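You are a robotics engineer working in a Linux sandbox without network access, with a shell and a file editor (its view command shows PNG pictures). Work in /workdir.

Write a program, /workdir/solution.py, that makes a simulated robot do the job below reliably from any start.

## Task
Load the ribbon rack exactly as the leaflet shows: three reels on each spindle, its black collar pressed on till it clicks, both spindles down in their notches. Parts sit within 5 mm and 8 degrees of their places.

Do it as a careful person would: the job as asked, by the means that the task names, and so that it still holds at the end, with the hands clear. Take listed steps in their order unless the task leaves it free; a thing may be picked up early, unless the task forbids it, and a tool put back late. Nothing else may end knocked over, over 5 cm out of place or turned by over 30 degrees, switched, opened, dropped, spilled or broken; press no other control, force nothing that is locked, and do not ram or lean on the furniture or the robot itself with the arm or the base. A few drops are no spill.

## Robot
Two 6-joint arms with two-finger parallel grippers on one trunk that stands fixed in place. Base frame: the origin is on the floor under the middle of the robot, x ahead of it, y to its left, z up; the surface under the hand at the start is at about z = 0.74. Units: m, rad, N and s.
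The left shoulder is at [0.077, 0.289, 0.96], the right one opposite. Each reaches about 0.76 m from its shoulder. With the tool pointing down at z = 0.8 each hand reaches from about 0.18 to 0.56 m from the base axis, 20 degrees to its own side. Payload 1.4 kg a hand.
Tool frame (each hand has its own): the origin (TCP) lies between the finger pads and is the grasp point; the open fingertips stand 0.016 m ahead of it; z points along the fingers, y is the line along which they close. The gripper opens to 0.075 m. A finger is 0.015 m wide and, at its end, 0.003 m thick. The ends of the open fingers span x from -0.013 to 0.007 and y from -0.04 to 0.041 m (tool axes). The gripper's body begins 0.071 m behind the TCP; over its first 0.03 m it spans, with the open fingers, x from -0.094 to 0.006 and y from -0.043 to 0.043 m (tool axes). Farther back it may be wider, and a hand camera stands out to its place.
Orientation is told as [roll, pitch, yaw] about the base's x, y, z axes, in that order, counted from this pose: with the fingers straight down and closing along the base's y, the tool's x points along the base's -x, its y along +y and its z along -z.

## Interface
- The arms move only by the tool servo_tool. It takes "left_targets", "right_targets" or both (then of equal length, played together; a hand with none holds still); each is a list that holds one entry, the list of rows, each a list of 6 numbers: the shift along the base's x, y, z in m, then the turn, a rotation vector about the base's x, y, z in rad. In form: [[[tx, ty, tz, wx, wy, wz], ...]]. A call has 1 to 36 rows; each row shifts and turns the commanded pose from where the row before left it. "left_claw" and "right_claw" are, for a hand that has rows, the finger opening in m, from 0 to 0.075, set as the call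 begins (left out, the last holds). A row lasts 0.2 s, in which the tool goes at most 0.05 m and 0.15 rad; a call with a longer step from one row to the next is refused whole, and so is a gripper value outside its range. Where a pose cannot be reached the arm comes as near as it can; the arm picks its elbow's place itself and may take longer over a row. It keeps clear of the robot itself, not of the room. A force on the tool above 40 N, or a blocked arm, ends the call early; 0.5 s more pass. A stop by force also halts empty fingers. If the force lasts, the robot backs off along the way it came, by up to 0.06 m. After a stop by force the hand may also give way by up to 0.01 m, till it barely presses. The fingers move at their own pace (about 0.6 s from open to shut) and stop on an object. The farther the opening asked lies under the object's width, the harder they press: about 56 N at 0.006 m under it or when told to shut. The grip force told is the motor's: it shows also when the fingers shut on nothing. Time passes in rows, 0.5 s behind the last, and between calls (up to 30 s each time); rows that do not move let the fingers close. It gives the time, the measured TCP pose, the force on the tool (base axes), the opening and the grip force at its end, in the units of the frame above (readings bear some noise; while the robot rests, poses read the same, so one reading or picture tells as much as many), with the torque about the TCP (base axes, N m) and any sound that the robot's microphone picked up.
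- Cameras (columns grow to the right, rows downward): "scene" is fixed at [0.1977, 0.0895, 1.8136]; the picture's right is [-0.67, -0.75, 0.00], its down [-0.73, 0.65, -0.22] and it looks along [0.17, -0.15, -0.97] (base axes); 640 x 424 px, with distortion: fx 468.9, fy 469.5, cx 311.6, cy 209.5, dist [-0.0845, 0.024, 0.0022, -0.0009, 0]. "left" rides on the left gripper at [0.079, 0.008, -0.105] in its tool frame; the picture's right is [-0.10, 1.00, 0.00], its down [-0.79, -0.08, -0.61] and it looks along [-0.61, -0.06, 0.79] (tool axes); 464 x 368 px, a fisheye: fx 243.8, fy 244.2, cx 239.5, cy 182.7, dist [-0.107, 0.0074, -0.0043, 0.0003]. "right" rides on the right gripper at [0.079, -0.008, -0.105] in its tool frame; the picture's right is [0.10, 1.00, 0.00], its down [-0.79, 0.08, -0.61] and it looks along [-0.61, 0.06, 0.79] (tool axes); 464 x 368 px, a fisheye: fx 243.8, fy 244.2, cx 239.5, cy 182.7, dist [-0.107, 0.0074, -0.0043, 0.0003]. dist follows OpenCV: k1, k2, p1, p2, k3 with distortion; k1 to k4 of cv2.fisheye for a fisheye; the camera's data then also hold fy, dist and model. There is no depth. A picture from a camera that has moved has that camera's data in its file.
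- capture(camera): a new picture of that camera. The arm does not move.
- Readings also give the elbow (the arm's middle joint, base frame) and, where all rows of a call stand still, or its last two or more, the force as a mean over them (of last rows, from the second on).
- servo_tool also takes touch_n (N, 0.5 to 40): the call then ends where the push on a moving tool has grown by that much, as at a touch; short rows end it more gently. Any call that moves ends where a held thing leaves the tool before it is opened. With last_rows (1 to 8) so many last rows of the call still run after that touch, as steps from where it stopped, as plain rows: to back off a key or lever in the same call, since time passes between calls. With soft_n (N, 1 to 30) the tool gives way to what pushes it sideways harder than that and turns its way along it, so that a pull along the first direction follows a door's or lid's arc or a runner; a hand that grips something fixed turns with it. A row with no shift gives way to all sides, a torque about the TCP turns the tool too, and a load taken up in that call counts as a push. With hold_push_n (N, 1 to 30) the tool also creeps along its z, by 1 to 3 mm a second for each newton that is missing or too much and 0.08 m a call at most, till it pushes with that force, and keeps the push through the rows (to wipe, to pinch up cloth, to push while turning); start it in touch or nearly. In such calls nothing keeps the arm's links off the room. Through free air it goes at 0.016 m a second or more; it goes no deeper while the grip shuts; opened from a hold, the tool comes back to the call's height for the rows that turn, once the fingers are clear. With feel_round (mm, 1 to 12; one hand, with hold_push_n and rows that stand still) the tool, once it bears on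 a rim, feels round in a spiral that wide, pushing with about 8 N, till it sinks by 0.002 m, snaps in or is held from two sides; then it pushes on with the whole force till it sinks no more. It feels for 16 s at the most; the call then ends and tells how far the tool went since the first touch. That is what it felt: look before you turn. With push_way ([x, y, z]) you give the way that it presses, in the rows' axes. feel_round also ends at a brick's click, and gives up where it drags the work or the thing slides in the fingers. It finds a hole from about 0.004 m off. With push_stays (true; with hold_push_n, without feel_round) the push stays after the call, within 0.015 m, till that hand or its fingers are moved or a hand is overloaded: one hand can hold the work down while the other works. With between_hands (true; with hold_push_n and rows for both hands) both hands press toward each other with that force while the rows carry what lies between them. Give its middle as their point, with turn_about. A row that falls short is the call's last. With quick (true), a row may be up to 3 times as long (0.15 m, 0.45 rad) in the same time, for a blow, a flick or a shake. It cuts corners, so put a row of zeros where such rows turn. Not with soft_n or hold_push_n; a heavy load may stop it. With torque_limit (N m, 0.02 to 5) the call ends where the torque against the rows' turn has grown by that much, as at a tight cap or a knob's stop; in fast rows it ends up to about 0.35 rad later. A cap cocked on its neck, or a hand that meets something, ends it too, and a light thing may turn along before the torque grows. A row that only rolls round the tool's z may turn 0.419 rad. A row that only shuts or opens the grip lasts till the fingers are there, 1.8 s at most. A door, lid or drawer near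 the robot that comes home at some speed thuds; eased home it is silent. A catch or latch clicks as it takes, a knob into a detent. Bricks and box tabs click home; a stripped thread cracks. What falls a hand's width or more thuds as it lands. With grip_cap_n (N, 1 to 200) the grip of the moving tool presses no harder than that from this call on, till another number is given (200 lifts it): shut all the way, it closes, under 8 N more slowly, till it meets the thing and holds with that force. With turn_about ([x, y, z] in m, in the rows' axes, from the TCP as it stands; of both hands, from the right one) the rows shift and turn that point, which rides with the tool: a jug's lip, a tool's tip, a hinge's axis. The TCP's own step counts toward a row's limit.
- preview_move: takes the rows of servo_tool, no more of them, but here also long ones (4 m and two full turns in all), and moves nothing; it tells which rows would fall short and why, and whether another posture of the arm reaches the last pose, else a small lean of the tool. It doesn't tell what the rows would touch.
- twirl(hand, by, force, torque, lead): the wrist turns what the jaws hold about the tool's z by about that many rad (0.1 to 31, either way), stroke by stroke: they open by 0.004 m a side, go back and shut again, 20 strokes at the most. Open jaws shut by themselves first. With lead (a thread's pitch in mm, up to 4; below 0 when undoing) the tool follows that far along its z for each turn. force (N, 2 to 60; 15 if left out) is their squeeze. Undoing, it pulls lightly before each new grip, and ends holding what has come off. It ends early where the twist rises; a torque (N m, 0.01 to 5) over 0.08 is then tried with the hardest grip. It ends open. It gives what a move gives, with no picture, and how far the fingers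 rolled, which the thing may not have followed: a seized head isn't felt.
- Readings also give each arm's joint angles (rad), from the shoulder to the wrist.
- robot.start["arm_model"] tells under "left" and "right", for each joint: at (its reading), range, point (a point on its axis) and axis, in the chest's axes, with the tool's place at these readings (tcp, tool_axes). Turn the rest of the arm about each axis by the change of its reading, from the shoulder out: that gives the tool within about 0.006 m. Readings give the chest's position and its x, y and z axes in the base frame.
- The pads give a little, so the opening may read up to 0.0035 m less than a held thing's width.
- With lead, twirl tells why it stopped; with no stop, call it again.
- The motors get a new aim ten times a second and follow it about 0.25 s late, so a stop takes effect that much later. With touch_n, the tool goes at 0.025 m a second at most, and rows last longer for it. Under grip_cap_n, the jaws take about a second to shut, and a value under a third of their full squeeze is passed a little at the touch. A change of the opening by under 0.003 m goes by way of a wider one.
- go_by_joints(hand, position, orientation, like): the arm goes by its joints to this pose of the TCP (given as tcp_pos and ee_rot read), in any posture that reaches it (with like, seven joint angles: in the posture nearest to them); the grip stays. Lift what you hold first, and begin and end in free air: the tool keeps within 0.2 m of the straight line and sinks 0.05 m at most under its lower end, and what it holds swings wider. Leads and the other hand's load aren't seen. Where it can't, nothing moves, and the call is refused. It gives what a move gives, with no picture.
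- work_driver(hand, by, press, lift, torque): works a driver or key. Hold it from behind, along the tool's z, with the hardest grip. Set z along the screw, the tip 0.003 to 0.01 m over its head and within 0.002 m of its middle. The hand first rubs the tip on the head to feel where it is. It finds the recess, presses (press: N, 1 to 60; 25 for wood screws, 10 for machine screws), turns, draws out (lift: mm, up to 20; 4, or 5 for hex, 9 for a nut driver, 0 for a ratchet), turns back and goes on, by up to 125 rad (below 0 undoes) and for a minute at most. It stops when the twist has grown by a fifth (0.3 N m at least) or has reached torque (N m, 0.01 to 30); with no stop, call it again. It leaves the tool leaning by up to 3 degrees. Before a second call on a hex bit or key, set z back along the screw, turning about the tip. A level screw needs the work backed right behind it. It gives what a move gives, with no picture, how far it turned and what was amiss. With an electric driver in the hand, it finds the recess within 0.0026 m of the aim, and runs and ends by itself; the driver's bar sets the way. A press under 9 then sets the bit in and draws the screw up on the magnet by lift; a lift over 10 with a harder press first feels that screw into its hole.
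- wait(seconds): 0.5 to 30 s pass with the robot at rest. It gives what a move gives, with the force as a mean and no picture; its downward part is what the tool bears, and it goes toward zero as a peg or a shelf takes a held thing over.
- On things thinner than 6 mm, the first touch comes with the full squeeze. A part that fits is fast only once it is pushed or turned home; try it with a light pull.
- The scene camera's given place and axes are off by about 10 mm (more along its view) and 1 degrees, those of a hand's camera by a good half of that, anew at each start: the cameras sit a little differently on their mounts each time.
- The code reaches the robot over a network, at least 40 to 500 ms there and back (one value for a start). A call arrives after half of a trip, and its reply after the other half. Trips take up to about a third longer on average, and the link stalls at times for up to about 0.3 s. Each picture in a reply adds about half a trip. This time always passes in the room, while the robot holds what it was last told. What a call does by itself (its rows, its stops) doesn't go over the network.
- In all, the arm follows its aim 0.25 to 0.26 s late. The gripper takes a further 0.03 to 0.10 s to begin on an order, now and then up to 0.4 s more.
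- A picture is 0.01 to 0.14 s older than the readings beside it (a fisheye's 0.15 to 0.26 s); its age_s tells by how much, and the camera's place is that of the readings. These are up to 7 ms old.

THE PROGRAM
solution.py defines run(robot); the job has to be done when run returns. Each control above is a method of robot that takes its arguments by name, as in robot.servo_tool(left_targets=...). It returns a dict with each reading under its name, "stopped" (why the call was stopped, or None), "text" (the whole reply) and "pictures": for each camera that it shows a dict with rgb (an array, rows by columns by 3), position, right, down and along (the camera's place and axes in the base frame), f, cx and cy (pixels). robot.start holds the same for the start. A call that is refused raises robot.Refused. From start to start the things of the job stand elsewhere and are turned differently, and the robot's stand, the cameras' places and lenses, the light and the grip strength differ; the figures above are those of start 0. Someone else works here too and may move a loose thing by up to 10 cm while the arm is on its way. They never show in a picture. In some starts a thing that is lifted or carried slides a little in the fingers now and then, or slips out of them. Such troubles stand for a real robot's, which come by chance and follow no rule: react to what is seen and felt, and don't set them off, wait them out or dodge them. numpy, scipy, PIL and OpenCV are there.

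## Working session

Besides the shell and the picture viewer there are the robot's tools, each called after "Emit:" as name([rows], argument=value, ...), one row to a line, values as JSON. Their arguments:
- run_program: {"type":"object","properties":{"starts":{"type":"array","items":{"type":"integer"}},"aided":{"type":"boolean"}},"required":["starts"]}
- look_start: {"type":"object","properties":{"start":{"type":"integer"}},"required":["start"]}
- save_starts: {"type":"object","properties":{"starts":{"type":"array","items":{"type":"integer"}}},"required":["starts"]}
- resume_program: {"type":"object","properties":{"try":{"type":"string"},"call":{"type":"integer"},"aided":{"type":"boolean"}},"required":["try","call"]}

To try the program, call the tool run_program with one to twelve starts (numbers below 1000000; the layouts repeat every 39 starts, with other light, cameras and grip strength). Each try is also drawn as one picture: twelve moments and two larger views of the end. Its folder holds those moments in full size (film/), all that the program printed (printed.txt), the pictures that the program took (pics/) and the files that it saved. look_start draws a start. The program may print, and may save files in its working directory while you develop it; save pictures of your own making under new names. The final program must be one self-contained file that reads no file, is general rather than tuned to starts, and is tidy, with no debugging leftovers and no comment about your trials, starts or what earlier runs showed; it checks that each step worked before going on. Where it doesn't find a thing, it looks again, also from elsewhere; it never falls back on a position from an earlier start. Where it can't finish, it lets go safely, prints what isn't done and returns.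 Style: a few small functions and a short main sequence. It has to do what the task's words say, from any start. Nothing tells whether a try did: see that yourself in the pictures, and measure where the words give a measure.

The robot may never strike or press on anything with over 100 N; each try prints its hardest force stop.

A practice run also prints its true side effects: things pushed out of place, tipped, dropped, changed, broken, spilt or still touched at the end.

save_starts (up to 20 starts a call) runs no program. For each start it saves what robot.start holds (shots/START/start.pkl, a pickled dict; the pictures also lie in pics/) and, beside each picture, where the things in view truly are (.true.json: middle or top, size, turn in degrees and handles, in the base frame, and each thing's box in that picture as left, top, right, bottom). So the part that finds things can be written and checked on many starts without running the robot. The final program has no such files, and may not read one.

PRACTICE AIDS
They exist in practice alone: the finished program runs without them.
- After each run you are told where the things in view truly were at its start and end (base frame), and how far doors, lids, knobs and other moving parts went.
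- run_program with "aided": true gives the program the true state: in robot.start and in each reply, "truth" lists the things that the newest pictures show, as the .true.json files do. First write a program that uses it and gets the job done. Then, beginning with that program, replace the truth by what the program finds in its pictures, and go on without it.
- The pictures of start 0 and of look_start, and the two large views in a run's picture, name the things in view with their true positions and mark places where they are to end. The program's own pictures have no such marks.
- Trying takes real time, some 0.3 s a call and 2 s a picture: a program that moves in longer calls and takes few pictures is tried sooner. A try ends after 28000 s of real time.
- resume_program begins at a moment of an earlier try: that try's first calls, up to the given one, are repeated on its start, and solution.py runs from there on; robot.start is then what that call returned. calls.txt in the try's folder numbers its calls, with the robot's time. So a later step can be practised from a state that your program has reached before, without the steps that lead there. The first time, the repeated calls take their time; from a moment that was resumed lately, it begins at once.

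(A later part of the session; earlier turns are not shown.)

```bash
cd /workdir && cat src/01_geometry.py src/02_view.py src/03_board.py
```

```text
"""Load the ribbon rack: fill each spindle in a socket of the board, then lay it in its notches.

All places are in the board's frame: origin in the middle of the mat, x away from the
robot, y to the left, z up. Every hand picture is matched to the board, which tells
where that hand truly is; parts are then measured by fitting their outlines.
"""
from collections import namedtuple
from contextlib import contextmanager
from functools import lru_cache

import cv2
import numpy as np
from scipy.spatial import ConvexHull
from scipy.spatial.transform import Rotation

X, Y, Z = np.eye(3)
DEG = np.pi / 180


class Setback(Exception):
    """A step did not work; the scene has to be looked at afresh."""


# ---------------------------------------------------------------- poses and solids

def pose(place=(0, 0, 0), turn=(0, 0, 0)):
    """4x4 pose from a place and a rotation vector. Like its kin below, it also takes stacks."""
    place, turn = np.broadcast_arrays(place, turn)
    matrix = np.tile(np.eye(4), turn.shape[:-1] + (1, 1))
    matrix.reshape(-1, 4, 4)[:, :3, :3] = Rotation.from_rotvec(1.0 * turn.reshape(-1, 3)).as_matrix()
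    matrix[..., :3, 3] = place
    return matrix


def inverse(frame):
    return np.linalg.inv(frame)


def apply(frame, points):
    result = np.atleast_2d(points) @ frame[..., :3, :3].swapaxes(-1, -2) + frame[..., None, :3, 3]
    return result if np.ndim(points) > 1 else result[..., 0, :]


def moved(frame, step):
    """The frame shifted by step[:3] and turned about its own origin by step[3:]."""
    result = pose(turn=step[..., 3:]) @ frame
    result[..., :3, 3] = frame[..., :3, 3] + step[..., :3]
    return result


def step_between(start, goal):
    """The step that moves start onto goal."""
    turn = Rotation.from_matrix(goal[..., :3, :3] @ start[..., :3, :3].swapaxes(-1, -2))
    return np.concatenate([goal[..., :3, 3] - start[..., :3, 3], turn.as_rotvec()], -1)


def norm(vectors):
    return np.linalg.norm(vectors, axis=-1)


def unit(vectors):
    return vectors / (norm(vectors)[..., None] + 1e-12)


def angle(a, b):
    return np.arccos(np.clip(unit(a) @ unit(b), -1, 1))


def pointed(frame, axis):
    """The frame turned the shortest way till its z lies along the axis."""
    about = unit(np.cross(frame[:3, 2], axis) + 1e-9 * frame[:3, 0])
    return moved(frame, np.r_[0, 0, 0, about * angle(frame[:3, 2], axis)])


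def mesh(*axes):
    return np.stack(np.meshgrid(*axes, indexing='ij'), -1).reshape(-1, len(axes))


def ring(count):
    turn = np.arange(count) * 2 * np.pi / count
    return np.c_[np.cos(turn), np.sin(turn), np.zeros(count)]


def hull(points):
    """A convex solid, as the planes (normal, offset) that bound it."""
    return np.unique(ConvexHull(points).equations.round(6), axis=0)


def cylinder(low, high, radius):
    return hull(np.vstack([ring(16) * radius + low * Z, ring(16) * radius + high * Z]))


def placed(frame, solids):
    back = inverse(frame)
    return [solid @ back for solid in solids]


def distances(points, solids, cap=0.1):
    """How far each point lies outside the nearest solid, up to the cap; negative inside."""
    x, y, z = flat = np.ascontiguousarray(points.reshape(-1, 3).T, np.float32)
    result = np.full(points.shape[:-1], cap, np.float32)
    least = result.reshape(-1)
    for solid in map(np.float32, solids):
        a, b, c, d = solid[solid[:, 2].argmax()]
        near = np.flatnonzero(a * x + b * y + c * z + d < least)
        for a, b, c, d in solid[np.r_[solid[:, :2].argmax(0), solid[:, :2].argmin(0)]]:
            near = near[a * x[near] + b * y[near] + c * z[near] + d < least[near]]
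        least[near] = np.minimum(least[near], (solid[:, :3] @ flat[:, near] + solid[:, 3:]).max(0))
    return result


def hidden(points, eye, solids):
    """Which points have a solid between them and the eye."""
    if not solids or not len(points):
        return np.zeros(len(points), bool)
    planes, firsts = np.vstack(solids), np.cumsum([0] + [len(solid) for solid in solids[:-1]])
    height = (planes[:, :3] @ eye + planes[:, 3] + 0.0003)[:, None]
    rate = planes[:, :3] @ (points - eye).T + 1e-12
    crossing = -height / rate
    enter = np.maximum.reduceat(np.where(rate < 0, crossing, 0), firsts)
    leave = np.minimum.reduceat(np.where(rate > 0, crossing, 1), firsts)
    return (enter < leave).any(0)


# ---------------------------------------------------------------- pictures and edges

# What grows toward the marked side of an edge, as weights of red, green and blue.
BRIGHTER, BLUER, ANY_CHANGE = np.ones(3) / 3, np.array([-1., 0, 1]), np.zeros(3)
BRIGHT_LINE = np.full(3, np.inf)


class View:
    """A picture and the camera that took it."""

    def __init__(self, picture):
        self.rgb = cv2.GaussianBlur(picture['rgb'].astype(np.float32), (0, 0), 0.6)
        self.logs = np.log(self.rgb + 8)
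        self.blueness = cv2.GaussianBlur(self.logs[..., 2] - self.logs[..., 0], (0, 0), 1.5)
        self.focal = np.array([picture['f'], picture['fy']])
        self.centre = np.array([picture['cx'], picture['cy']])
        self.dist, self.fisheye = picture['dist'], picture['model'] == 'fisheye'
        axes = np.array([picture['right'], picture['down'], picture['along']]).T
        self.pose = pose(picture['position'], Rotation.from_matrix(axes).as_rotvec())
        self.usable = np.zeros(self.rgb.shape[:2], np.float32)
        self.usable[2:-2, 2:-2] = 1
        if self.fisheye:
            rows, columns = np.indices(self.usable.shape)
            self.usable[np.hypot(columns - self.centre[0], rows - self.centre[1]) > 228] = 0

    @property
    def eye(self):
        return self.pose[:3, 3]

    def project(self, points):
        local, k = (points - self.eye) @ self.pose[:3, :3], self.dist
        if self.fisheye:
            off_axis = norm(local[..., :2]) + 1e-12
            theta = np.minimum(np.arctan2(off_axis, local[..., 2]), 1.4)
            radius = theta * np.polyval([k[3], k[2], k[1], k[0], 1], theta ** 2)
            return local[..., :2] * (radius / off_axis)[..., None] * self.focal + self.centre
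        flat = np.clip(local[..., :2] / np.maximum(local[..., 2:], 1e-3), -1.2, 1.2)
        r2 = (flat ** 2).sum(-1, keepdims=True)
        gain = 1 + r2 * (k[0] + r2 * k[1]) + 2 * (flat @ [k[3], k[2]])[..., None]
        return (flat * gain + r2 * [k[3], k[2]]) * self.focal + self.centre

    def sees(self, points, solids=()):
        seen = sample(self.usable, self.project(points)) > 0.99
        seen[seen] = ~hidden(points[seen], self.eye, solids)
        return seen


def sample(image, pixels):
    """The image's values at these pixels; zero outside it."""
    flat = pixels.reshape(-1, 2).astype(np.float32)
    padded = np.pad(flat, ((0, 1024 - len(flat) % 1024), (0, 0))).reshape(-1, 1024, 2)
    values = cv2.remap(image, padded, None, cv2.INTER_LINEAR).reshape(-1, *image.shape[2:])
    return values[:len(flat)].reshape(pixels.shape[:-1] + image.shape[2:])


def edge_marks(points, along, side, cue):
    """Marks along an edge: place, direction, a side of it and what to expect there."""
    return np.stack(np.broadcast_arrays(points, along, side, cue), 1).astype(float)


def line_marks(start, end, side, cue, spacing=0.004):
    start, end = np.array(start, float), np.array(end, float)
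    count = max(1, int(norm(end - start) / spacing))
    points = start + np.outer((np.arange(count) + 0.5) / count, end - start)
    return edge_marks(points, unit(end - start), side, cue)


def circle_marks(height, radius, cue):
    """Marks round the z axis; the cue tells what grows outward."""
    out = ring(int(np.clip(radius * 2500, 16, 56)))
    return edge_marks(out * radius + height * Z, np.cross(Z, out), out, cue)


def placed_marks(frame, marks):
    result = marks.copy()
    result[:, :3] = marks[:, :3] @ frame[:3, :3].T
    result[:, 0] += frame[:3, 3]
    return result


def find_edges(view, marks, reach):
    """Search across each mark. Gives the pixel found, the way across and its contrast."""
    pixel = view.project(marks[:, 0])
    along = unit(view.project(marks[:, 0] + 1e-4 * marks[:, 1]) - pixel)
    across = along[:, ::-1] * [-1, 1]
    side = view.project(marks[:, 0] + 1e-4 * marks[:, 2]) - pixel
    across *= np.where((side * across).sum(1, keepdims=True) < 0, -1, 1)
    offsets = np.arange(-reach - 2.5, reach + 2.6, 0.5)
    scan = pixel[:, None] + across[:, None] * offsets[:, None]
    thin = np.isinf(marks[:, 3, :1])
    smear = (along * np.where(thin, 1.5, 0.5))[:, None]
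    colour = sum(sample(view.rgb, scan + smear * k) for k in range(-2, 3)) + 40
    colour /= colour.mean(1, keepdims=True)
    change = colour[:, 6:-2] - colour[:, 2:-6]
    cue = np.where(thin, 0, marks[:, 3])[:, None]
    contrast = np.where(cue.any(2), (change * cue).sum(2), norm(change) / 1.7)
    grey = colour.mean(2)
    crest = grey[:, 4:-4] - 0.75 * np.maximum(grey[:, :-8], grey[:, 8:]) \
        - 0.25 * np.minimum(grey[:, :-8], grey[:, 8:])
    contrast = np.where(thin, 6 * crest, contrast)
    usable = sample(view.usable, scan) > 0.99
    usable = usable[:, :-8] & usable[:, 8:]
    before, here, after = contrast[:, :-2], contrast[:, 1:-1], contrast[:, 2:]
    peak = (here >= before) & (here > after) & usable[:, :-2] & usable[:, 2:]
    offsets = offsets[5:-5]
    best = np.arange(len(marks)), (peak * here * np.exp(-0.5 * (offsets / reach) ** 2)).argmax(1)
    fine = 0.25 * (before - after)[best] / np.minimum((before - 2 * here + after)[best], -1e-9)
    found = pixel + across * (offsets[best[1]] + np.clip(fine, -0.5, 0.5))[:, None]
    return found, across, (peak * here)[best]


def fit(views, marks_in, start, about, spread, reaches):
    """Move a model from its start pose till its marks lie on the pictures' edges.

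    marks_in(view, pose) gives the marks in sight. The spread is how far the model may be
    off, along and round the axes of the frame `about`. Gives the pose, how many marks
    found their edge and how many there were.
    """
    step, current, hits, total = np.zeros(6), start, 0, 0
    firmness = np.diag(1 / np.array(spread) ** 2)
    for reach in reaches:
        matches, total, back = [], 0, inverse(current)
        for view in views:
            marks = marks_in(view, current)
            total += len(marks)
            if len(marks):
                found, across, contrast = find_edges(view, marks, reach)
                trust = np.clip((contrast - 0.04) / 0.06, 0, 1)
                matches.append((view, apply(back, marks[:, 0]), found, across, trust))
        for _ in range(4):
            normal, pull, hits = firmness.copy(), -firmness @ step, 0
            pivot = about @ pose(step[:3])
            for view, points, found, across, trust in matches:
                points = apply(current, points)
                pixel = view.project(points)
                miss = ((found - pixel) * across).sum(1)
                slope = np.stack([((view.project(points + 1e-5 * axis) - pixel) * across).sum(1)
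                                  for axis in about[:3, :3].T], 1) * 1e5
                slope = np.c_[slope, np.cross(apply(inverse(pivot), points), slope)]
                weight = trust / (1 + (miss / max(reach / 2, 0.8)) ** 2) ** 2 / max(reach / 3, 0.7) ** 2
                normal += slope.T @ (slope * weight[:, None])
                pull += slope.T @ (miss * weight)
                hits += ((abs(miss) < 0.8) & (trust > 0.3)).sum()
            step = step + np.linalg.solve(normal, pull)
            current = about @ pose(step[:3], step[3:]) @ inverse(about) @ start
    return current, hits, total


# ---------------------------------------------------------------- the board and the rack

MAT, BOARD = np.array([0.1437, 0.3337]), np.array([0.15, 0.34, 0])     # half sizes
TABLE, MAT_OVER_FLOOR = -0.009, 0.749
SOCKETS, SOCKET_TOP = (np.array([0, -0.135, 0]), np.array([0, 0.135, 0])), 0.019
NOTCHES = (np.array([-0.02, 0, 0.0555]), np.array([0.06, 0, 0.0815]))   # the spindles' axes
RACK_FOOT = (-0.062, 0.102), (-0.062, 0.062), (0, 0.0145)
POST_FACES = 0.0481, 0.0573


def post_outline(notch):
    """One half of a post, as (x from the notch, z) from its foot to the notch's floor."""
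    top = notch[2] + 0.013
    return [(0.026, RACK_FOOT[2][1]), (0.016, top), (0.0073, top),
            (0.0047, top - 0.004), (0.0047, notch[2] - 0.004), (0, notch[2] - 0.004)]


def post_corners():
    """For each half post, its outline on the inner and on the outer face."""
    return [np.array([[(notch[0] + half * x, side * y, z) for x, z in post_outline(notch)]
                      for y in POST_FACES])
            for notch in NOTCHES for half in (-1, 1) for side in (-1, 1)]


def rack_solids():
    solids = [hull(mesh(*RACK_FOOT))]
    for corners in post_corners():
        solids.append(hull(corners[:, :5].reshape(-1, 3)))
        foot = corners[:, 5] * [1, 1, 0] + RACK_FOOT[2][1] * Z
        solids.append(hull(np.vstack([corners[:, [0, 4, 5]].reshape(-1, 3), foot])))
    return solids + [placed(pose(socket), [cylinder(0, SOCKET_TOP, 0.02)])[0] for socket in SOCKETS]


def mat_marks():
    corners = np.c_[MAT * [[1, 1], [1, -1], [-1, -1], [-1, 1]], np.zeros(4)]
    return np.vstack([line_marks(a, b, -(a + b), BLUER, 0.006)
                      for a, b in zip(corners, np.roll(corners, 1, 0))])


def grid_marks():
    lines = [((x, -0.33, 0), (x, 0.33, 0), X) for x in np.arange(0.1314, -0.14, -0.0254)]
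    lines += [((-0.14, y, 0), (0.14, y, 0), Y) for y in np.arange(0.3213, -0.33, -0.0254)]
    return np.vstack([line_marks(*line, BRIGHT_LINE, 0.008) for line in lines])


def rack_marks():
    marks = [placed_marks(pose(socket), circle_marks(SOCKET_TOP, 0.0045, BRIGHTER)) for socket in SOCKETS]
    for corners in post_corners():
        marks += [line_marks(a, b, Y, ANY_CHANGE) for face in corners for a, b in zip(face[:2], face[1:3])]
        marks += [line_marks(face[3], face[4], Y, ANY_CHANGE) for face in corners]
        marks += [line_marks(*corners[:, k], X, ANY_CHANGE) for k in (1, 2)]
    return np.vstack(marks)


def foot_marks(eye):
    """The outline of the rack's foot against the mat, as seen from the eye."""
    (x0, x1), (y0, y1), (low, high) = RACK_FOOT
    corners = np.array([(x0, y0, 0), (x1, y0, 0), (x1, y1, 0), (x0, y1, 0)])
    marks = []
    for a, b in zip(corners, np.roll(corners, -1, 0)):
        out = np.cross(b - a, Z)
        height = Z * (low if (eye - a) @ out > 0 else high)
        marks.append(line_marks(a + height, b + height, out, BLUER, 0.005))
    return np.vstack(marks)


GROUND = [np.array([[0, 0, 1, -TABLE]]), hull(mesh((-0.151, 0.151), (-0.341, 0.341), (-0.1, 0)))]
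RACK, MAT_MARKS, GRID_MARKS, RACK_MARKS = rack_solids(), mat_marks(), grid_marks(), rack_marks()


# Pairs of points on either side of an outline; the first of each pair looks bluer.
MAT_PROBES = [np.vstack([MAT_MARKS[::6, 0] + unit(MAT_MARKS[::6, 2]) * reach, extra]) for reach, extra in (
    (0.015, mesh([-0.08, 0.02, 0.12], [-0.09, 0.09], [0])),
    (-0.015, mesh([-0.045, 0.02, 0.085], [-0.03, 0.03], [0.014])))]


def blue_rise(view, probes, frames):
    """For each pose of the probes, how much bluer the first of the pairs look."""
    pixels = [view.project(apply(frames, points)) for points in probes]
    both = sample(view.usable, pixels[0]) * sample(view.usable, pixels[1]) > 0.99
    rise = sample(view.blueness, pixels[0]) - sample(view.blueness, pixels[1])
    return (np.clip(rise, -0.4, 0.4) * both).sum(1)


def search(views, probes, level, best, reach, count):
    """The level pose that suits the probes best, within reach of an (x, y, yaw)."""
    for reach, count in ((np.array(reach), count), (np.array(reach) * 3 / count, 9)):
        guesses = best + mesh(*[np.linspace(-1, 1, count)] * 3) * reach
        frames = pose(guesses * [1, 1, 0] + level * Z, guesses * Z)
        score = sum(blue_rise(view, probes, frames) for view in views)
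        best = guesses[score.argmax()]
    return frames[score.argmax()]


def find_board(views):
    """The board's rough pose in the robot's base frame."""
    return search(views, MAT_PROBES, MAT_OVER_FLOOR, (0.45, 0, 0), (0.24, 0.3, 1.1), 23)


def localise(view, solids, rough):
    """Correct the view's pose by matching the board. Tells whether that worked."""
    def outline(view, board):
        marks = np.vstack([MAT_MARKS, foot_marks(apply(inverse(board), view.eye))])
        return in_sight(marks, board)

    def everything(view, board):
        near = GRID_MARKS[norm(GRID_MARKS[:, 0] - view.eye) < min(0.36, 3.5 * view.eye[2])]
        return np.vstack([outline(view, board), in_sight(np.vstack([near, RACK_MARKS]), board)])

    def in_sight(marks, board):
        marks = marks[~hidden(marks[:, 0], apply(inverse(board), view.eye), RACK + solids)]
        marks = placed_marks(board, marks)
        return marks[view.sees(marks[:, 0])]

    board, about = np.eye(4), pose(view.eye + 0.1 * view.pose[:3, 2])
    if rough:
        turns = mesh(*[np.arange(-10, 11, 2) * DEG] * 3)
        boards = pose(view.eye, turns) @ pose(-view.eye)
        board = boards[blue_rise(view, MAT_PROBES, boards).argmax()]
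        board = fit([view], outline, board, about, [0.02] * 3 + [0.05] * 3, (20, 12, 8))[0]
    board = fit([view], outline, board, about, [0.002] * 3 + [0.01] * 3, (6, 3))[0]
    board, hits, total = fit([view], everything, board, about, [0.002] * 3 + [0.01] * 3, (4, 2, 2))
    view.quality = hits, total
    if hits < max(60, 0.35 * total):
        return False
    view.pose = inverse(board) @ view.pose
    return True
```

```bash
cd /workdir && cat src/04_gripper.py src/05_parts.py src/06_find.py
```

```text
# ---------------------------------------------------------------- the gripper, in its tool frame

WIDE_OPEN = 0.075
FAR_EDGE = np.array([(4.4, 15), (-4.4, 13.7), (-11.2, 8.8), (-17.7, 1.5), (-33, -16.3),
                     (-46, -29), (-94, -56)]) / 1000             # of a finger's inner face: x, z
RIDGE = np.array([(2.6, 14), (3.9, 7.5), (5.5, -0.3), (7, -10), (8.3, -15), (13, -27),
                  (24.8, -56)]) / 1000                           # of its back: thickness, z


def subdivided(corners, spacing):
    return np.vstack([np.linspace(a, b, int(norm(b - a) / spacing) + 1, endpoint=False)
                      for a, b in zip(corners, corners[1:])] + [corners[-1]])


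def finger_edges(opening, side):
    """The two edges of a finger that the hand's camera sees against the background."""
    far = np.insert(FAR_EDGE, 1, side * opening / 2, axis=1)
    ridge = np.c_[np.full(len(RIDGE), 0.006), side * (opening / 2 + RIDGE[:, 0]), RIDGE[:, 1]]
    return far, ridge


def mask_gripper(view, opening):
    """Rule out the pixels that show the gripper. The view is in the tool frame."""
    body = np.array([(0.006, y, -0.057) for y in (-0.07, 0.07)] + [(0.006, y, -0.12) for y in (0.07, -0.07)])
    outlines = [body]
    for side in (-1, 1):
        far, ridge = finger_edges(opening, side)
        outlines.append(np.vstack([ridge[::-1], far, (0.006, side * opening / 2, -0.06)]))
    for outline in outlines:
        pixels = [view.project(subdivided(outline, 0.005)).round().astype(np.int32)]
        cv2.fillPoly(view.usable, pixels, 0)
        cv2.polylines(view.usable, pixels, True, 0, 6)


def true_mount(pictures, mount):
    """The camera's pose on its hand, from how the open fingers look in these pictures."""
    view = View(dict(pictures[0], rgb=np.max([picture['rgb'] for picture in pictures], axis=0)))
    view.pose, marks = mount, []
    for side in (-1, 1):
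        far, ridge = finger_edges(WIDE_OPEN, side)
        marks += [line_marks(a, b, Z - X, BRIGHTER, 0.002) for a, b in zip(far[:5], far[1:6])]
        marks += [line_marks(a, b, side * Y, BRIGHTER, 0.002) for a, b in zip(ridge, ridge[1:])]
    marks = np.vstack(marks)
    shifts = mesh(*[np.linspace(-0.016, 0.016, 17)] * 3)
    grey = np.log(cv2.GaussianBlur(view.rgb.mean(2), (0, 0), 1.5) + 10)
    outside, inside = (sample(grey, view.project(marks[:, 0] + reach * marks[:, 2] + shifts[:, None]))
                       for reach in (0.002, -0.002))
    shift = shifts[np.clip(outside - inside, -0.8, 0.8).sum(1).argmax()]
    fingers, hits, total = fit([view], lambda _, frame: placed_marks(frame, marks), pose(shift),
                               np.eye(4), [0.005] * 3 + [0.004] * 3, (6, 3, 2))
    return inverse(fingers) @ mount if hits > 0.5 * total else mount


def gripper_balls(opening):
    """Balls (x, y, z, radius) that stand for the gripper and its camera."""
    balls = [(*place, 0.018) for place in mesh(np.linspace(-0.08, -0.008, 4), [-0.029, 0, 0.029], [-0.083])]
    balls += [(-0.044, 0, -0.12, 0.05), (-0.044, 0, -0.17, 0.045),
              (0.02, 0, -0.125, 0.02), (0.05, 0, -0.12, 0.02), (0.079, 0, -0.106, 0.024)]
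    for z in (0.016, 0.009, 0, -0.01, -0.02, -0.032, -0.044, -0.056):
        far = np.interp(-z, -FAR_EDGE[1:, 1] - 0.001, FAR_EDGE[1:, 0])
        thickness = np.interp(-z, -RIDGE[:, 1], RIDGE[:, 0])
        balls += [(x, side * (opening / 2 + out), z, 0) for side in (-1, 1) for out in (0, thickness)
                  for x in np.linspace(far, 0.006, 2 + int((0.006 - far) / 0.012))]
    return np.array(balls)


# ---------------------------------------------------------------- the parts

# Each shape is a pile of cylinders (low, high, radius) on the part's z axis.
SHAPES = {'spindle': [(0, 0.019, 0.004), (0.019, 0.0295, 0.0155), (0.0295, 0.097, 0.0049),
                      (0.097, 0.1275, 0.004)],
          'reel': [(0, 0.022, 0.0267)],
          'collar': [(0, 0.012, 0.016)]}
FACE_RINGS = {'spindle': [], 'collar': [(0.0043, BRIGHTER)],
              'reel': [(0.0055, BRIGHTER), (0.009, -BRIGHTER), (0.0243, BRIGHTER)]}
SOLIDS = {kind: [cylinder(*piece) for piece in shape] for kind, shape in SHAPES.items()}


def outline_marks(kind, eye):
    """The edges that a part may show to an eye, both in the part's frame."""
    marks = []
    for low, high, radius in SHAPES[kind]:
        cue = -BRIGHTER if kind == 'reel' else ANY_CHANGE
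        for height in (low, high):
            marks.append(circle_marks(height, radius, cue))
            marks += [circle_marks(height, *face_ring) for face_ring in FACE_RINGS[kind]]
        if kind != 'reel' and norm(eye[:2]) > radius:
            for turn in np.arctan2(eye[1], eye[0]) + np.arccos(radius / norm(eye[:2])) * np.array([-1, 1]):
                out = np.array([np.cos(turn), np.sin(turn), 0])
                marks.append(line_marks(out * radius + low * Z, out * radius + high * Z, out, cue, 0.0025))
    return np.vstack(marks)


class Part:
    """A spindle, reel or collar. A spindle carries its load along."""

    def __init__(self, name):
        self.name, self.pose, self.load = name, None, []
        self.guesses = []                        # poses to try first when it has to be sought
        self.kind = name if name in SHAPES else 'reel'
        self.height = SHAPES[self.kind][-1][1]

    def middle(self, frame):
        return apply(frame, self.height / 2 * Z)

    def pieces(self, frame):
        """The kinds and poses of the part and of all that is on it."""
        pieces, level = [(self.kind, frame)], SHAPES['spindle'][1][1]
        for part in self.load:
            pieces.append((part.kind, frame @ pose(level * Z)))
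            level += part.height
        return pieces

    def solids(self, frame):
        return [solid for kind, place in self.pieces(frame) for solid in placed(place, SOLIDS[kind])]

    def measure(self, views, solids, guess, shift, tilt, reaches=(8, 4, 2)):
        """Fit the part to the pictures, from a guess that may be off by such a shift and tilt.

        Gives its pose and the share of its edges that fit.
        """
        def marks_in(view, frame):
            marks = np.vstack([placed_marks(place, outline_marks(kind, apply(inverse(place), view.eye)))
                               for kind, place in self.pieces(frame)])
            return marks[view.sees(marks[:, 0], solids + self.solids(frame))]

        spread = np.r_[np.broadcast_to(shift, 3), [tilt] * 3]
        frame, hits, total = fit(views, marks_in, guess, pose(self.middle(guess)), spread, reaches)
        return frame, hits / max(total, 60)

    def balls(self, frame):
        """Balls (x, y, z, radius) that stand for the part."""
        points = [apply(place, ring(12) * radius + height * Z)
                  for kind, place in self.pieces(frame) for low, high, radius in SHAPES[kind]
                  for height in np.linspace(low, high, 2 + int((high - low) / 0.03))]
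        return np.pad(np.vstack(points), ((0, 0), (0, 1)))


# ---------------------------------------------------------------- finding things

# Colours against the mat's, in logarithms: red over green, blue over green, brightness.
TINTS = {'red': (1.18, 0.08, -0.6), 'white': (0.07, -0.06, 0.4), 'green': (-0.65, -0.42, -0.6),
         'blue': (-0.33, 0.5, -0.4), 'yellow': (0.26, -1.08, -0.1), 'pink': (0.52, 0.19, 0.1),
         'collar': (0.06, 0, -0.95), 'spindle': (0.3, -0.39, -0.45)}
CELL = 0.004
AREA = np.arange(-0.26, 0.33, CELL), np.arange(-0.54, 0.54, CELL)
LYING = pose(0.0184 * Z, 96.7 * DEG * Y)         # a spindle on its flange and tip


@lru_cache(16)
def tints(view):
    """The picture in the terms of TINTS."""
    spots = GRID_MARKS[::9, 0] + 0.006
    mat = sample(view.logs, view.project(spots[view.sees(spots)]))
    return (view.logs - np.median(mat, 0)) @ np.float32([[1, 0, 1 / 3], [-1, -1, 1 / 3], [0, 1, 1 / 3]])


def likeness(tint, name):
    return np.exp(-0.5 * (((tint - TINTS[name]) / (0.12, 0.12, 0.4)) ** 2).sum(-1))


def resting(places, radius):
    """How a disc lies at these places: flat, or aslant from the board's edge to the table."""
    beyond = (places - np.clip(places, -BOARD, BOARD)) * [1, 1, 0]
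    out = norm(beyond)[..., None]
    tilt = np.arcsin(np.minimum(-TABLE / (radius + out + 1e-9), 0.6)) * (out > 0) * (out < radius)
    level = np.where(out < radius, -out * np.tan(tilt), TABLE * (out > 0))
    return pose(places * [1, 1, 0] + level * Z, np.cross(Z, unit(beyond)) * tilt)


def presence(views, part, frames):
    """How much the pictures look as if the part had each of these poses, from 0 to 1."""
    inner, outer = np.concatenate([
        [ring(8) * reach + height * Z for reach in (0.6 * radius, radius + 0.006)]
        for low, high, radius in SHAPES[part.kind]
        for height in np.linspace(high, low, 1 + int((high - low) / 0.025), endpoint=False)], 1)
    scores = np.zeros((len(views), len(frames)))
    for score, view in zip(scores, views):
        near = view.sees(part.middle(frames))
        pixels = [view.project(apply(frames[near], points)) for points in (inner, outer)]
        inside, outside = (sample(tints(view), at) for at in pixels)
        seen = sample(view.usable, pixels[0]) * sample(view.usable, pixels[1]) > 0.99
        score[near] = (seen * likeness(inside, part.name) * np.minimum(norm(inside - outside) / 0.3, 1)).mean(1)
    return np.sort(scores, 0)[-2:].mean(0)


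def likely_places(views, part, taken, count):
    """The places where a patch of the part's colour stands out most."""
    places = resting(mesh(*AREA, [0]), 0)[:, :3, 3]
    size, level = {'reel': (0.014, 0.022), 'collar': (0.008, 0.008), 'spindle': (0.005, 0.025)}[part.kind]
    score = 0
    for view in views:
        pixels = view.project(places + level * Z).reshape(len(AREA[0]), -1, 2)
        patch = likeness(sample(tints(view), pixels), part.name) * sample(view.usable, pixels)
        narrow, wide = (cv2.GaussianBlur(patch, (0, 0), k * size / CELL) for k in (1, 2.5))
        score = score + np.maximum(narrow - wide, 0)
    peaks = np.flatnonzero((score == cv2.dilate(score, np.ones((5, 5)))) & (score > 0.02))
    peaks = peaks[distances(places[peaks] + 0.01 * Z, taken) > 0.008]
    return places[peaks[np.argsort(-score.flat[peaks])[:count]]]


def best_match(views, part, groups, solids):
    """Of these groups of guesses, the pose that the pictures bear out best, or None."""
    guesses = []
    for frames in groups:
        scores = presence(views, part, frames)
        guesses.append((scores.max(), frames[scores.argmax()]))
    best, found = 0, None
    for score, frame in sorted(guesses, key=lambda guess: -guess[0])[:3]:
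        near = [view for view in views if view.sees(part.middle(frame)[None], solids).all()]
        frame, share = part.measure(near, solids, frame, 0.004, 0.05)
        if score > 0.15 and share > (0.3 if part.kind == 'reel' else 0.48) and score * share > best:
            best, found = score * share, frame
    return found


def find_part(views, part, solids):
    """Look for a loose part in the pictures, apart from the solids. Gives its pose or None."""
    spindle = part.kind == 'spindle'
    places = likely_places(views, part, solids, 12 if spindle else 5)
    nearby = mesh(*[np.linspace(-0.012, 0.012, 9)] * 2, [0])
    upright = resting(places[:, None] + nearby, 0 if spindle else SHAPES[part.kind][0][2])
    found = best_match(views, part, upright, solids)
    if found is None and spindle:
        turns = pose(turn=np.arange(0, 360, 5)[:, None, None] * DEG * Z)
        lying = turns @ pose(mesh(np.arange(-0.12, 0, 0.012), [-0.005, 0, 0.005], [0])) @ LYING
        found = best_match(views, part, resting(places, 0)[:, None] @ lying.reshape(-1, 4, 4), solids)
    return found


LEAFLET = np.array([0.134, 0.21, 0.265])         # its top corner, from the middle of its foot


def leaflet_solid(frame, margin):
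    corners = np.array([(0, 1, 0), (1, 1, 1), (2, 1, 0)]) * LEAFLET + (-margin, margin, 0)
    return placed(frame, [hull(np.vstack([corners, corners * [1, -1, 1]]))])


def find_leaflet(views):
    """The pose of the leaflet that stands behind the board."""
    slope, foot = LEAFLET * [1, 0, 1], np.outer(np.linspace(-0.2, 0.2, 17), Y)
    sides = np.array([side * Y for side in (-1, 1) for _ in range(8)])
    edges = sides * LEAFLET + np.outer(np.tile(np.linspace(0.05, 0.6, 8), 2), slope)
    probes = np.vstack([foot + 0.04 * slope, edges - 0.012 * sides]), np.vstack([foot - 0.01 * X, edges + 0.012 * sides])
    return search(views, probes, TABLE, (0.22, 0, 0), (0.08, 0.2, 0.35), 15)
```

```bash
cd /workdir && cat src/07_arm.py src/08_cell.py
```

```text
# ---------------------------------------------------------------- the arms

DOWN = pose(turn=np.pi * Y)                      # the tool with its fingers straight down
TOOL_IN_WRIST = DOWN @ pose((0.044, 0, 0.1663))
JOINT_RANGE = np.array([(-2.58, 3.02), (-1.536, 2.059), (0.45, 3.054),
                        (-1.536, 1.536), (0.3, 2.84), (-2.059, 2.059)])
JOINT_STIFFNESS = np.array([80, 80, 80, 11, 11, 11])            # N m a radian
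# How far a pose may be off its reading, by cause: each joint's offset, four joints' sag,
# a shift of the whole arm, and a shift and turn within the hand.
ERROR_SPREAD = np.r_[[0.04] * 6, [0.05] * 4, [0.015] * 3, [0.002] * 3, [0.01] * 3]


def chain(side, joints):
    """For these joint angles: the tool's pose, and each joint's place and axis."""
    links = [((0.06, 0.3 * side, 0.96), -side * Z, 0), ((0.02, 0, 0), Y, 0),
             ((0, 0, 0.264), Y, 90), ((0.245, 0, 0.06), Y, 90),
             ((0, 0, -0.074), side * X, 90), ((0, 0, 0), side * Z, 0)]
    frame, places, axes = np.eye(4), [], []
    for k, (offset, axis, zero) in enumerate(links):
        frame = frame @ pose(offset, (joints[..., k, None] - zero * DEG) * axis)
        places.append(frame[..., :3, 3])
        axes.append(frame[..., :3, :3] @ axis)
    return frame @ TOOL_IN_WRIST, np.stack(places, -2), np.stack(axes, -2)


def joint_angles(side, tool):
    """The joint angles for a pose of the tool. Out of reach, the elbow comes out straight."""
    x, y, z = np.moveaxis((tool @ inverse(TOOL_IN_WRIST))[..., :3, 3] - (0.06, 0.3 * side, 0.96), -1, 0)
    heading = np.arctan2(y, x)
    local = pose(turn=-heading[..., None] * Z) @ tool
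    pitch = np.arctan2(-local[..., 2, 2], local[..., 0, 2])
    out, up = np.hypot(x, y) - 0.02 - 0.074 * np.cos(pitch), z + 0.074 * np.sin(pitch)
    upper, lower, span = 0.264, np.hypot(0.245, 0.06), np.hypot(out, up)

    def corner(a, b, opposite):
        return np.arccos(np.clip((a * a + b * b - opposite ** 2) / (2 * a * b), -1, 1))

    shoulder = np.arctan2(out, up) - corner(upper, span, lower)
    elbow = np.pi - corner(upper, lower, span) + np.arctan2(0.06, 0.245)
    local = pose(turn=(np.pi / 2 - pitch)[..., None] * Y) @ local
    return np.stack([-side * heading, shoulder, elbow, pitch + np.pi / 2 - shoulder - elbow,
                     np.pi / 2 + side * np.arcsin(np.clip(local[..., 1, 2], -1, 1)),
                     side * np.arctan2(-local[..., 0, 1], -local[..., 0, 0])], -1)


def leeway(joints):
    """How far the nearest joint is from the end of its range."""
    return np.minimum(joints - JOINT_RANGE[:, 0], JOINT_RANGE[:, 1] - joints).min(-1)


def error_effects(side, joints):
    """The step by which each cause of error moves the tool."""
    tool, places, axes = chain(side, joints)
    turns = np.concatenate([np.cross(axes, tool[..., None, :3, 3] - places), axes], -1)
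    hand = apply(tool, (-0.04, 0, -0.11))[..., None, :]
    weights = np.concatenate([places[..., 2:5, :], hand], -2)
    loads = [(np.cross(Z, weights[..., k:, :] - places[..., k + 1, None, :])
              * axes[..., k + 1, None, :]).sum((-1, -2)) for k in range(4)]
    own = tool[..., :3, :3].swapaxes(-1, -2)
    none = np.zeros_like(own)
    rigid = np.block([[none + np.eye(3), none], [own, none], [none, own]])
    return np.concatenate([turns, turns[..., 1:5, :] * np.stack(loads, -1)[..., None], rigid], -2)


class Arm:
    """One arm. It learns from its pictures how its true pose differs from its readings."""

    def __init__(self, cell, name):
        self.cell, self.name, self.side = cell, name, 1 if name == 'left' else -1
        self.mount = inverse(self.reading) @ View(cell.state['pictures'][name]).pose
        self.errors, self.lessons, self.portraits = np.zeros(len(ERROR_SPREAD)), [], []
        self.aim, self.opening = self.reading, WIDE_OPEN         # as commanded
        self.held, self.hold = None, np.eye(4)   # the part in the hand and its pose there
        self.shoulder = apply(inverse(cell.board), (0.06, 0.3 * self.side, MAT_OVER_FLOOR))
        self.rest = joint_angles(self.side, pose((0.265, 0.46 * self.side, 1.0)) @ DOWN)

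    def sensor(self, name):
        return np.array(self.cell.state[f'{self.name}_{name}'])

    @property
    def reading(self):
        turn = Rotation.from_euler('xyz', self.sensor('ee_rot')).as_rotvec()
        return pose(self.sensor('tcp_pos'), turn) @ DOWN

    @property
    def joints(self):
        return joint_angles(self.side, self.reading)

    @property
    def tool(self):
        return self.true_pose(self.joints)

    def true_pose(self, joints):
        error = self.errors @ error_effects(self.side, joints)
        return inverse(self.cell.board) @ moved(chain(self.side, joints)[0], error)

    def solve(self, goals):
        """The joint readings at which the tool truly has these poses."""
        goals = self.cell.board @ goals
        joints = joint_angles(self.side, goals)
        for _ in range(3):
            joints = joint_angles(self.side, moved(goals, -self.errors @ error_effects(self.side, joints)))
        return joints

    def learn(self, camera):
        """Take in where the camera truly is. The newest lesson counts most."""
        self.lessons.append((self.reading, self.cell.board @ camera))
        readings, cameras = np.array(self.lessons).swapaxes(0, 1)
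        weights = np.repeat([1000., 250], 3) * np.r_[np.ones(len(readings) - 1), 10][:, None]
        errors = step_between(readings, cameras @ inverse(self.mount)) * weights
        effects = error_effects(self.side, joint_angles(self.side, readings)) * weights[:, None]
        effects = np.hstack(effects)
        self.errors = np.linalg.solve(effects @ effects.T + np.diag(ERROR_SPREAD ** -2), effects @ errors.ravel())

    def look(self, picture=None, rough=False):
        """Take a picture and learn from it where the hand is."""
        picture = picture or self.cell.robot.capture(camera=self.name)['pictures'][self.name]
        if len(self.portraits) < 4 and self.sensor('opening') > WIDE_OPEN - 0.001:
            self.portraits.append(picture)
            self.mount = true_mount(self.portraits, self.mount)
        view = View(picture)
        view.pose = self.mount
        mask_gripper(view, self.sensor('opening'))
        view.pose = self.tool @ self.mount
        if self.held:
            self.held.pose = self.tool @ self.hold
        if localise(view, self.cell.solids(fixed=False), rough):
            self.learn(view.pose)
        view.pose = self.tool @ self.mount
        return view

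    def gaps(self, joints, solids, opening, reach=0.02, loaded=False):
        """How far the arm, and with `loaded` its part, stays from the solids in each posture.

        Gaps wider than the reach are not told apart.
        """
        balls = gripper_balls(opening)
        if loaded:
            balls = np.vstack([balls, self.held.balls(self.hold)])
        forearm = np.linspace(*chain(self.side, joints)[1].swapaxes(0, 1)[2:4], 5, axis=1)
        points = [apply(self.true_pose(joints), balls[:, :3]), apply(inverse(self.cell.board), forearm)]
        radii = np.r_[balls[:, 3], [0.045] * 5]
        return (distances(np.concatenate(points, 1), solids, radii + reach) - radii).min(1)

    def command(self, aims, **options):
        """Lead the commanded pose through these poses, one a row."""
        for first in range(0, len(aims), 36):
            batch = np.array([self.aim, *aims[first:first + 36]])
            options[f'{self.name}_targets'] = [step_between(batch[:-1], batch[1:]).tolist()]
            self.cell.state = self.cell.robot.servo_tool(**options)
            self.cell.clicks += 'click' in self.cell.state['text']
            self.aim = self.reading if self.cell.state['stopped'] else batch[-1]
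            if self.cell.state['stopped']:
                raise Setback(f"the {self.name} arm was stopped: {self.cell.state['stopped']}")

    def claw(self, opening):
        """The option that sets the fingers, if they are not yet set so."""
        change, self.opening = opening != self.opening, opening
        return {f'{self.name}_claw': opening} if change else {}

    def grip(self, opening, force=200):
        self.command([self.aim], grip_cap_n=force, **self.claw(opening))

    def advance(self, step, pace, pause=0):
        count = 2 + int(max(norm(step[:3]) / pace, norm(step[3:]) / 0.08) - 0.5)
        self.command(moved(self.aim, np.outer(np.minimum(np.arange(1, count + pause + 1) / count, 1), step)))

    def glide(self, tool, pause=0):
        """Go straight to a pose near by."""
        joints = self.solve(tool)
        if leeway(joints) < 0:
            raise Setback(f'the {self.name} arm does not reach')
        self.advance(step_between(self.aim, chain(self.side, joints)[0]), 0.02, pause)

    def nudge(self, shift):
        """Shift the command, and so the tool, whatever it trails by."""
        self.advance(np.r_[self.cell.board[:3, :3] @ shift, 0, 0, 0], 0.012)

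    def bear_down(self, force):
        """Push down this much harder, bending the soft joints so that the tool keeps its place."""
        bend = -force * error_effects(self.side, self.joints)[:6, 2] / JOINT_STIFFNESS
        self.advance(step_between(self.aim, chain(self.side, joint_angles(self.side, self.aim) + bend)[0]), 0.004)

    def clearest_way(self, goal):
        """Of several ways to these joint angles, the one high over the table and clear of things."""
        ends, solids = np.array([self.joints, goal]), self.cell.solids(without=[self.held]) + GROUND
        tools, opening = self.true_pose(ends), self.opening or self.sensor('opening')
        inward = unit((self.shoulder - tools[:, :3, 3]) * [1, 1, 0])
        options = []
        for height, back in [(0, 0), *mesh([0.17, 0.22, 0.27], [0, 0.06, 0.12])]:
            raised = pose(np.maximum(height - tools[:, 2:3, 3], 0) * Z + back * inward) @ tools
            corners = np.clip(self.solve(raised), *(JOINT_RANGE + [0.05, -0.05]).T)
            way = subdivided(np.array([ends[0], *corners, ends[1]]), 0.05)
            gaps, places = self.gaps(way, solids, opening, 0.06, bool(self.held)), self.true_pose(way)[:, :3, 3]
            low = np.maximum(0.16 + (self.held.height / 2 if self.held else 0) - places[1:, 2], 0)
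            risk = (np.maximum(1 - gaps / 0.03, 0) ** 3).sum() + 60 * low @ norm(np.diff(places[:, :2], axis=0))
            if gaps.min() > min(0.002, *gaps[[0, -1]] - 0.002):
                options.append((risk + 0.012 * len(way), way, gaps))
        if not options:
            raise Setback(f'the {self.name} arm has no clear way')
        return min(options, key=lambda option: option[0])[1:]

    def travel(self, goal, opening=None):
        """Go to these joint angles, slowly where it is tight, and come to rest there."""
        claw = self.claw(opening or self.opening)
        way, gaps = self.clearest_way(goal)
        poses = chain(self.side, way)[0]
        steps, pace = step_between(poses[:-1], poses[1:]), np.clip(0.7 * gaps[1:], 0.015, 0.04)
        clock = np.cumsum(np.r_[0, np.maximum(norm(steps[:, :3]), norm(steps[:, 3:]) / 3) / pace])
        ticks = np.r_[np.linspace(0, clock[-1] - 0.2, 2 + int(clock[-1]))[1:], clock[-1], clock[-1]]
        self.command(chain(self.side, np.array([np.interp(ticks, clock, q) for q in way.T]).T)[0], **claw)
        if abs(self.joints - goal).max() > 0.06:
            self.aim = self.reading
            raise Setback(f'the {self.name} arm fell short')

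# ---------------------------------------------------------------- the table as a whole

RECIPE = ('red', 'white', 'green', 'collar'), ('blue', 'yellow', 'pink', 'collar')   # front, back
OUTLOOKS = np.array([(x, side * y, 0) for side in (1, -1)
                     for x, y in ((-0.09, 0.29), (0.13, 0.29), (0.13, 0.09), (-0.09, 0.09))])
YAWS = pose(turn=np.arange(0, 360, 15)[:, None] * DEG * Z)


class Cell:
    """The robot and what it knows of the table."""

    def __init__(self, robot):
        self.robot, self.state, self.clicks = robot, robot.start, 0
        pictures = robot.start['pictures']
        self.board = find_board([View(picture) for picture in pictures.values()])
        pedestal = hull(mesh((-0.2, min(0.172, self.board[0, 3] - 0.2)), (-0.46, 0.46), (0.8, 0.865)))
        self.furniture = RACK + placed(inverse(self.board), [pedestal])
        self.loose = [Part(name) for names in RECIPE for name in ('spindle', *names)]
        self.spindles = []                       # those in a socket or in the rack
        self.arms, self.busy = [Arm(self, 'left'), Arm(self, 'right')], None
        views = [arm.look(pictures[arm.name], rough=True) for arm in self.arms]
        overview = View(pictures['scene'])
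        overview.pose = inverse(self.board) @ overview.pose
        if localise(overview, [], rough=True):
            views.append(overview)
        self.furniture += leaflet_solid(find_leaflet(views), 0.006)

    def solids(self, without=(), fixed=True):
        parts = [part for part in self.loose + self.spindles if part.pose is not None and part not in without]
        return self.furniture * fixed + [solid for part in parts for solid in part.solids(part.pose)]

    def use(self, arm):
        """Make room for this arm: the other one goes to rest."""
        for other in self.arms:
            if other is not arm and abs(other.joints - other.rest).max() > 0.15:
                self.busy = other
                other.travel(other.rest)
        self.busy = arm

    def inspect(self, place):
        """Views of this place from above: one, or none if no hand gets there."""
        leans = mesh(np.array([-15, 0, 15, 30, 45]) * DEG)
        sights = pose(turn=-leans * Y) @ DOWN @ pose(-0.2 / np.cos(leans) * Z)
        tools = (pose(place) @ YAWS[:, None] @ sights).reshape(-1, 4, 4)
        for arm in sorted(self.arms, key=lambda arm: norm(arm.shoulder - place)):
            joints = arm.solve(tools)
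            clear = (leeway(joints) > 0.15) & (arm.gaps(joints, self.solids(), WIDE_OPEN, 0.04) > 0.03)
            if clear.any():
                self.use(arm)
                costs = abs(joints[:, 5]) + 0.5 * abs(joints[:, 4] - np.pi / 2) + 3 * tools[:, 2, 2]
                arm.travel(joints[clear][costs[clear].argmin()], WIDE_OPEN)
                return [arm.look(rough=True)]
        return []

    def survey(self):
        """Look the whole table over and note where the loose parts are."""
        views = [view for place in OUTLOOKS for view in self.inspect(place)]
        for part in sorted(self.loose, key=lambda part: part.kind != 'reel'):
            part.pose = find_part(views, part, self.solids(without=[part]))

    def recognise(self, views, part):
        """The part's pose in these views: where it is expected, or else anywhere."""
        solids = self.solids(without=[part])
        found = best_match(views, part, np.array(part.guesses)[:, None], solids) if part.guesses else None
        return find_part(views, part, solids) if found is None else found

    def seek(self, part):
        """Look for a part that has gone astray, from one place after another."""
        last = [part.middle(guess) * [1, 1, 0] for guess in part.guesses[:1]]
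        around = sorted(OUTLOOKS, key=lambda place: norm(place - (last or OUTLOOKS)[0]))
        views = []
        for place in last + around + [place * [1.6, 1.4, 0] for place in around]:
            views += self.inspect(place)
            part.pose = self.recognise(views[-3:], part) if views else None
            if part.pose is not None:
                return
        raise Setback(f'the {part.name} part is nowhere to be seen')

    def confirm(self, view, part):
        """Measure the part anew in a close view, and note what else has moved in it."""
        expected, solids = part.pose, self.solids(without=[part])
        part.pose, share = part.measure([view], solids, expected, (0.005, 0.005, 0.0015), 0.03)
        if share < 0.4 or (not part.load and presence([view], part, part.pose[None])[0] < 0.12):
            part.guesses.insert(0, expected)
            part.pose = self.recognise([view], part)
            raise Setback(f'the {part.name} part is not where it was')
        for other in self.loose:
            if other is not part and other.pose is not None and self.has_moved(view, other):
                raise Setback(f'the {other.name} part has moved')

    def has_moved(self, view, part):
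        solids = self.solids(without=[part])
        if view.sees(part.balls(part.pose)[:, :3], solids).mean() > 0.8 \
                and presence([view], part, part.pose[None])[0] < 0.08:
            found = find_part([view], part, solids)
            if found is not None and 0.008 < norm(part.middle(found) - part.middle(part.pose)) < 0.13:
                part.pose = found
                return True
        return False
```

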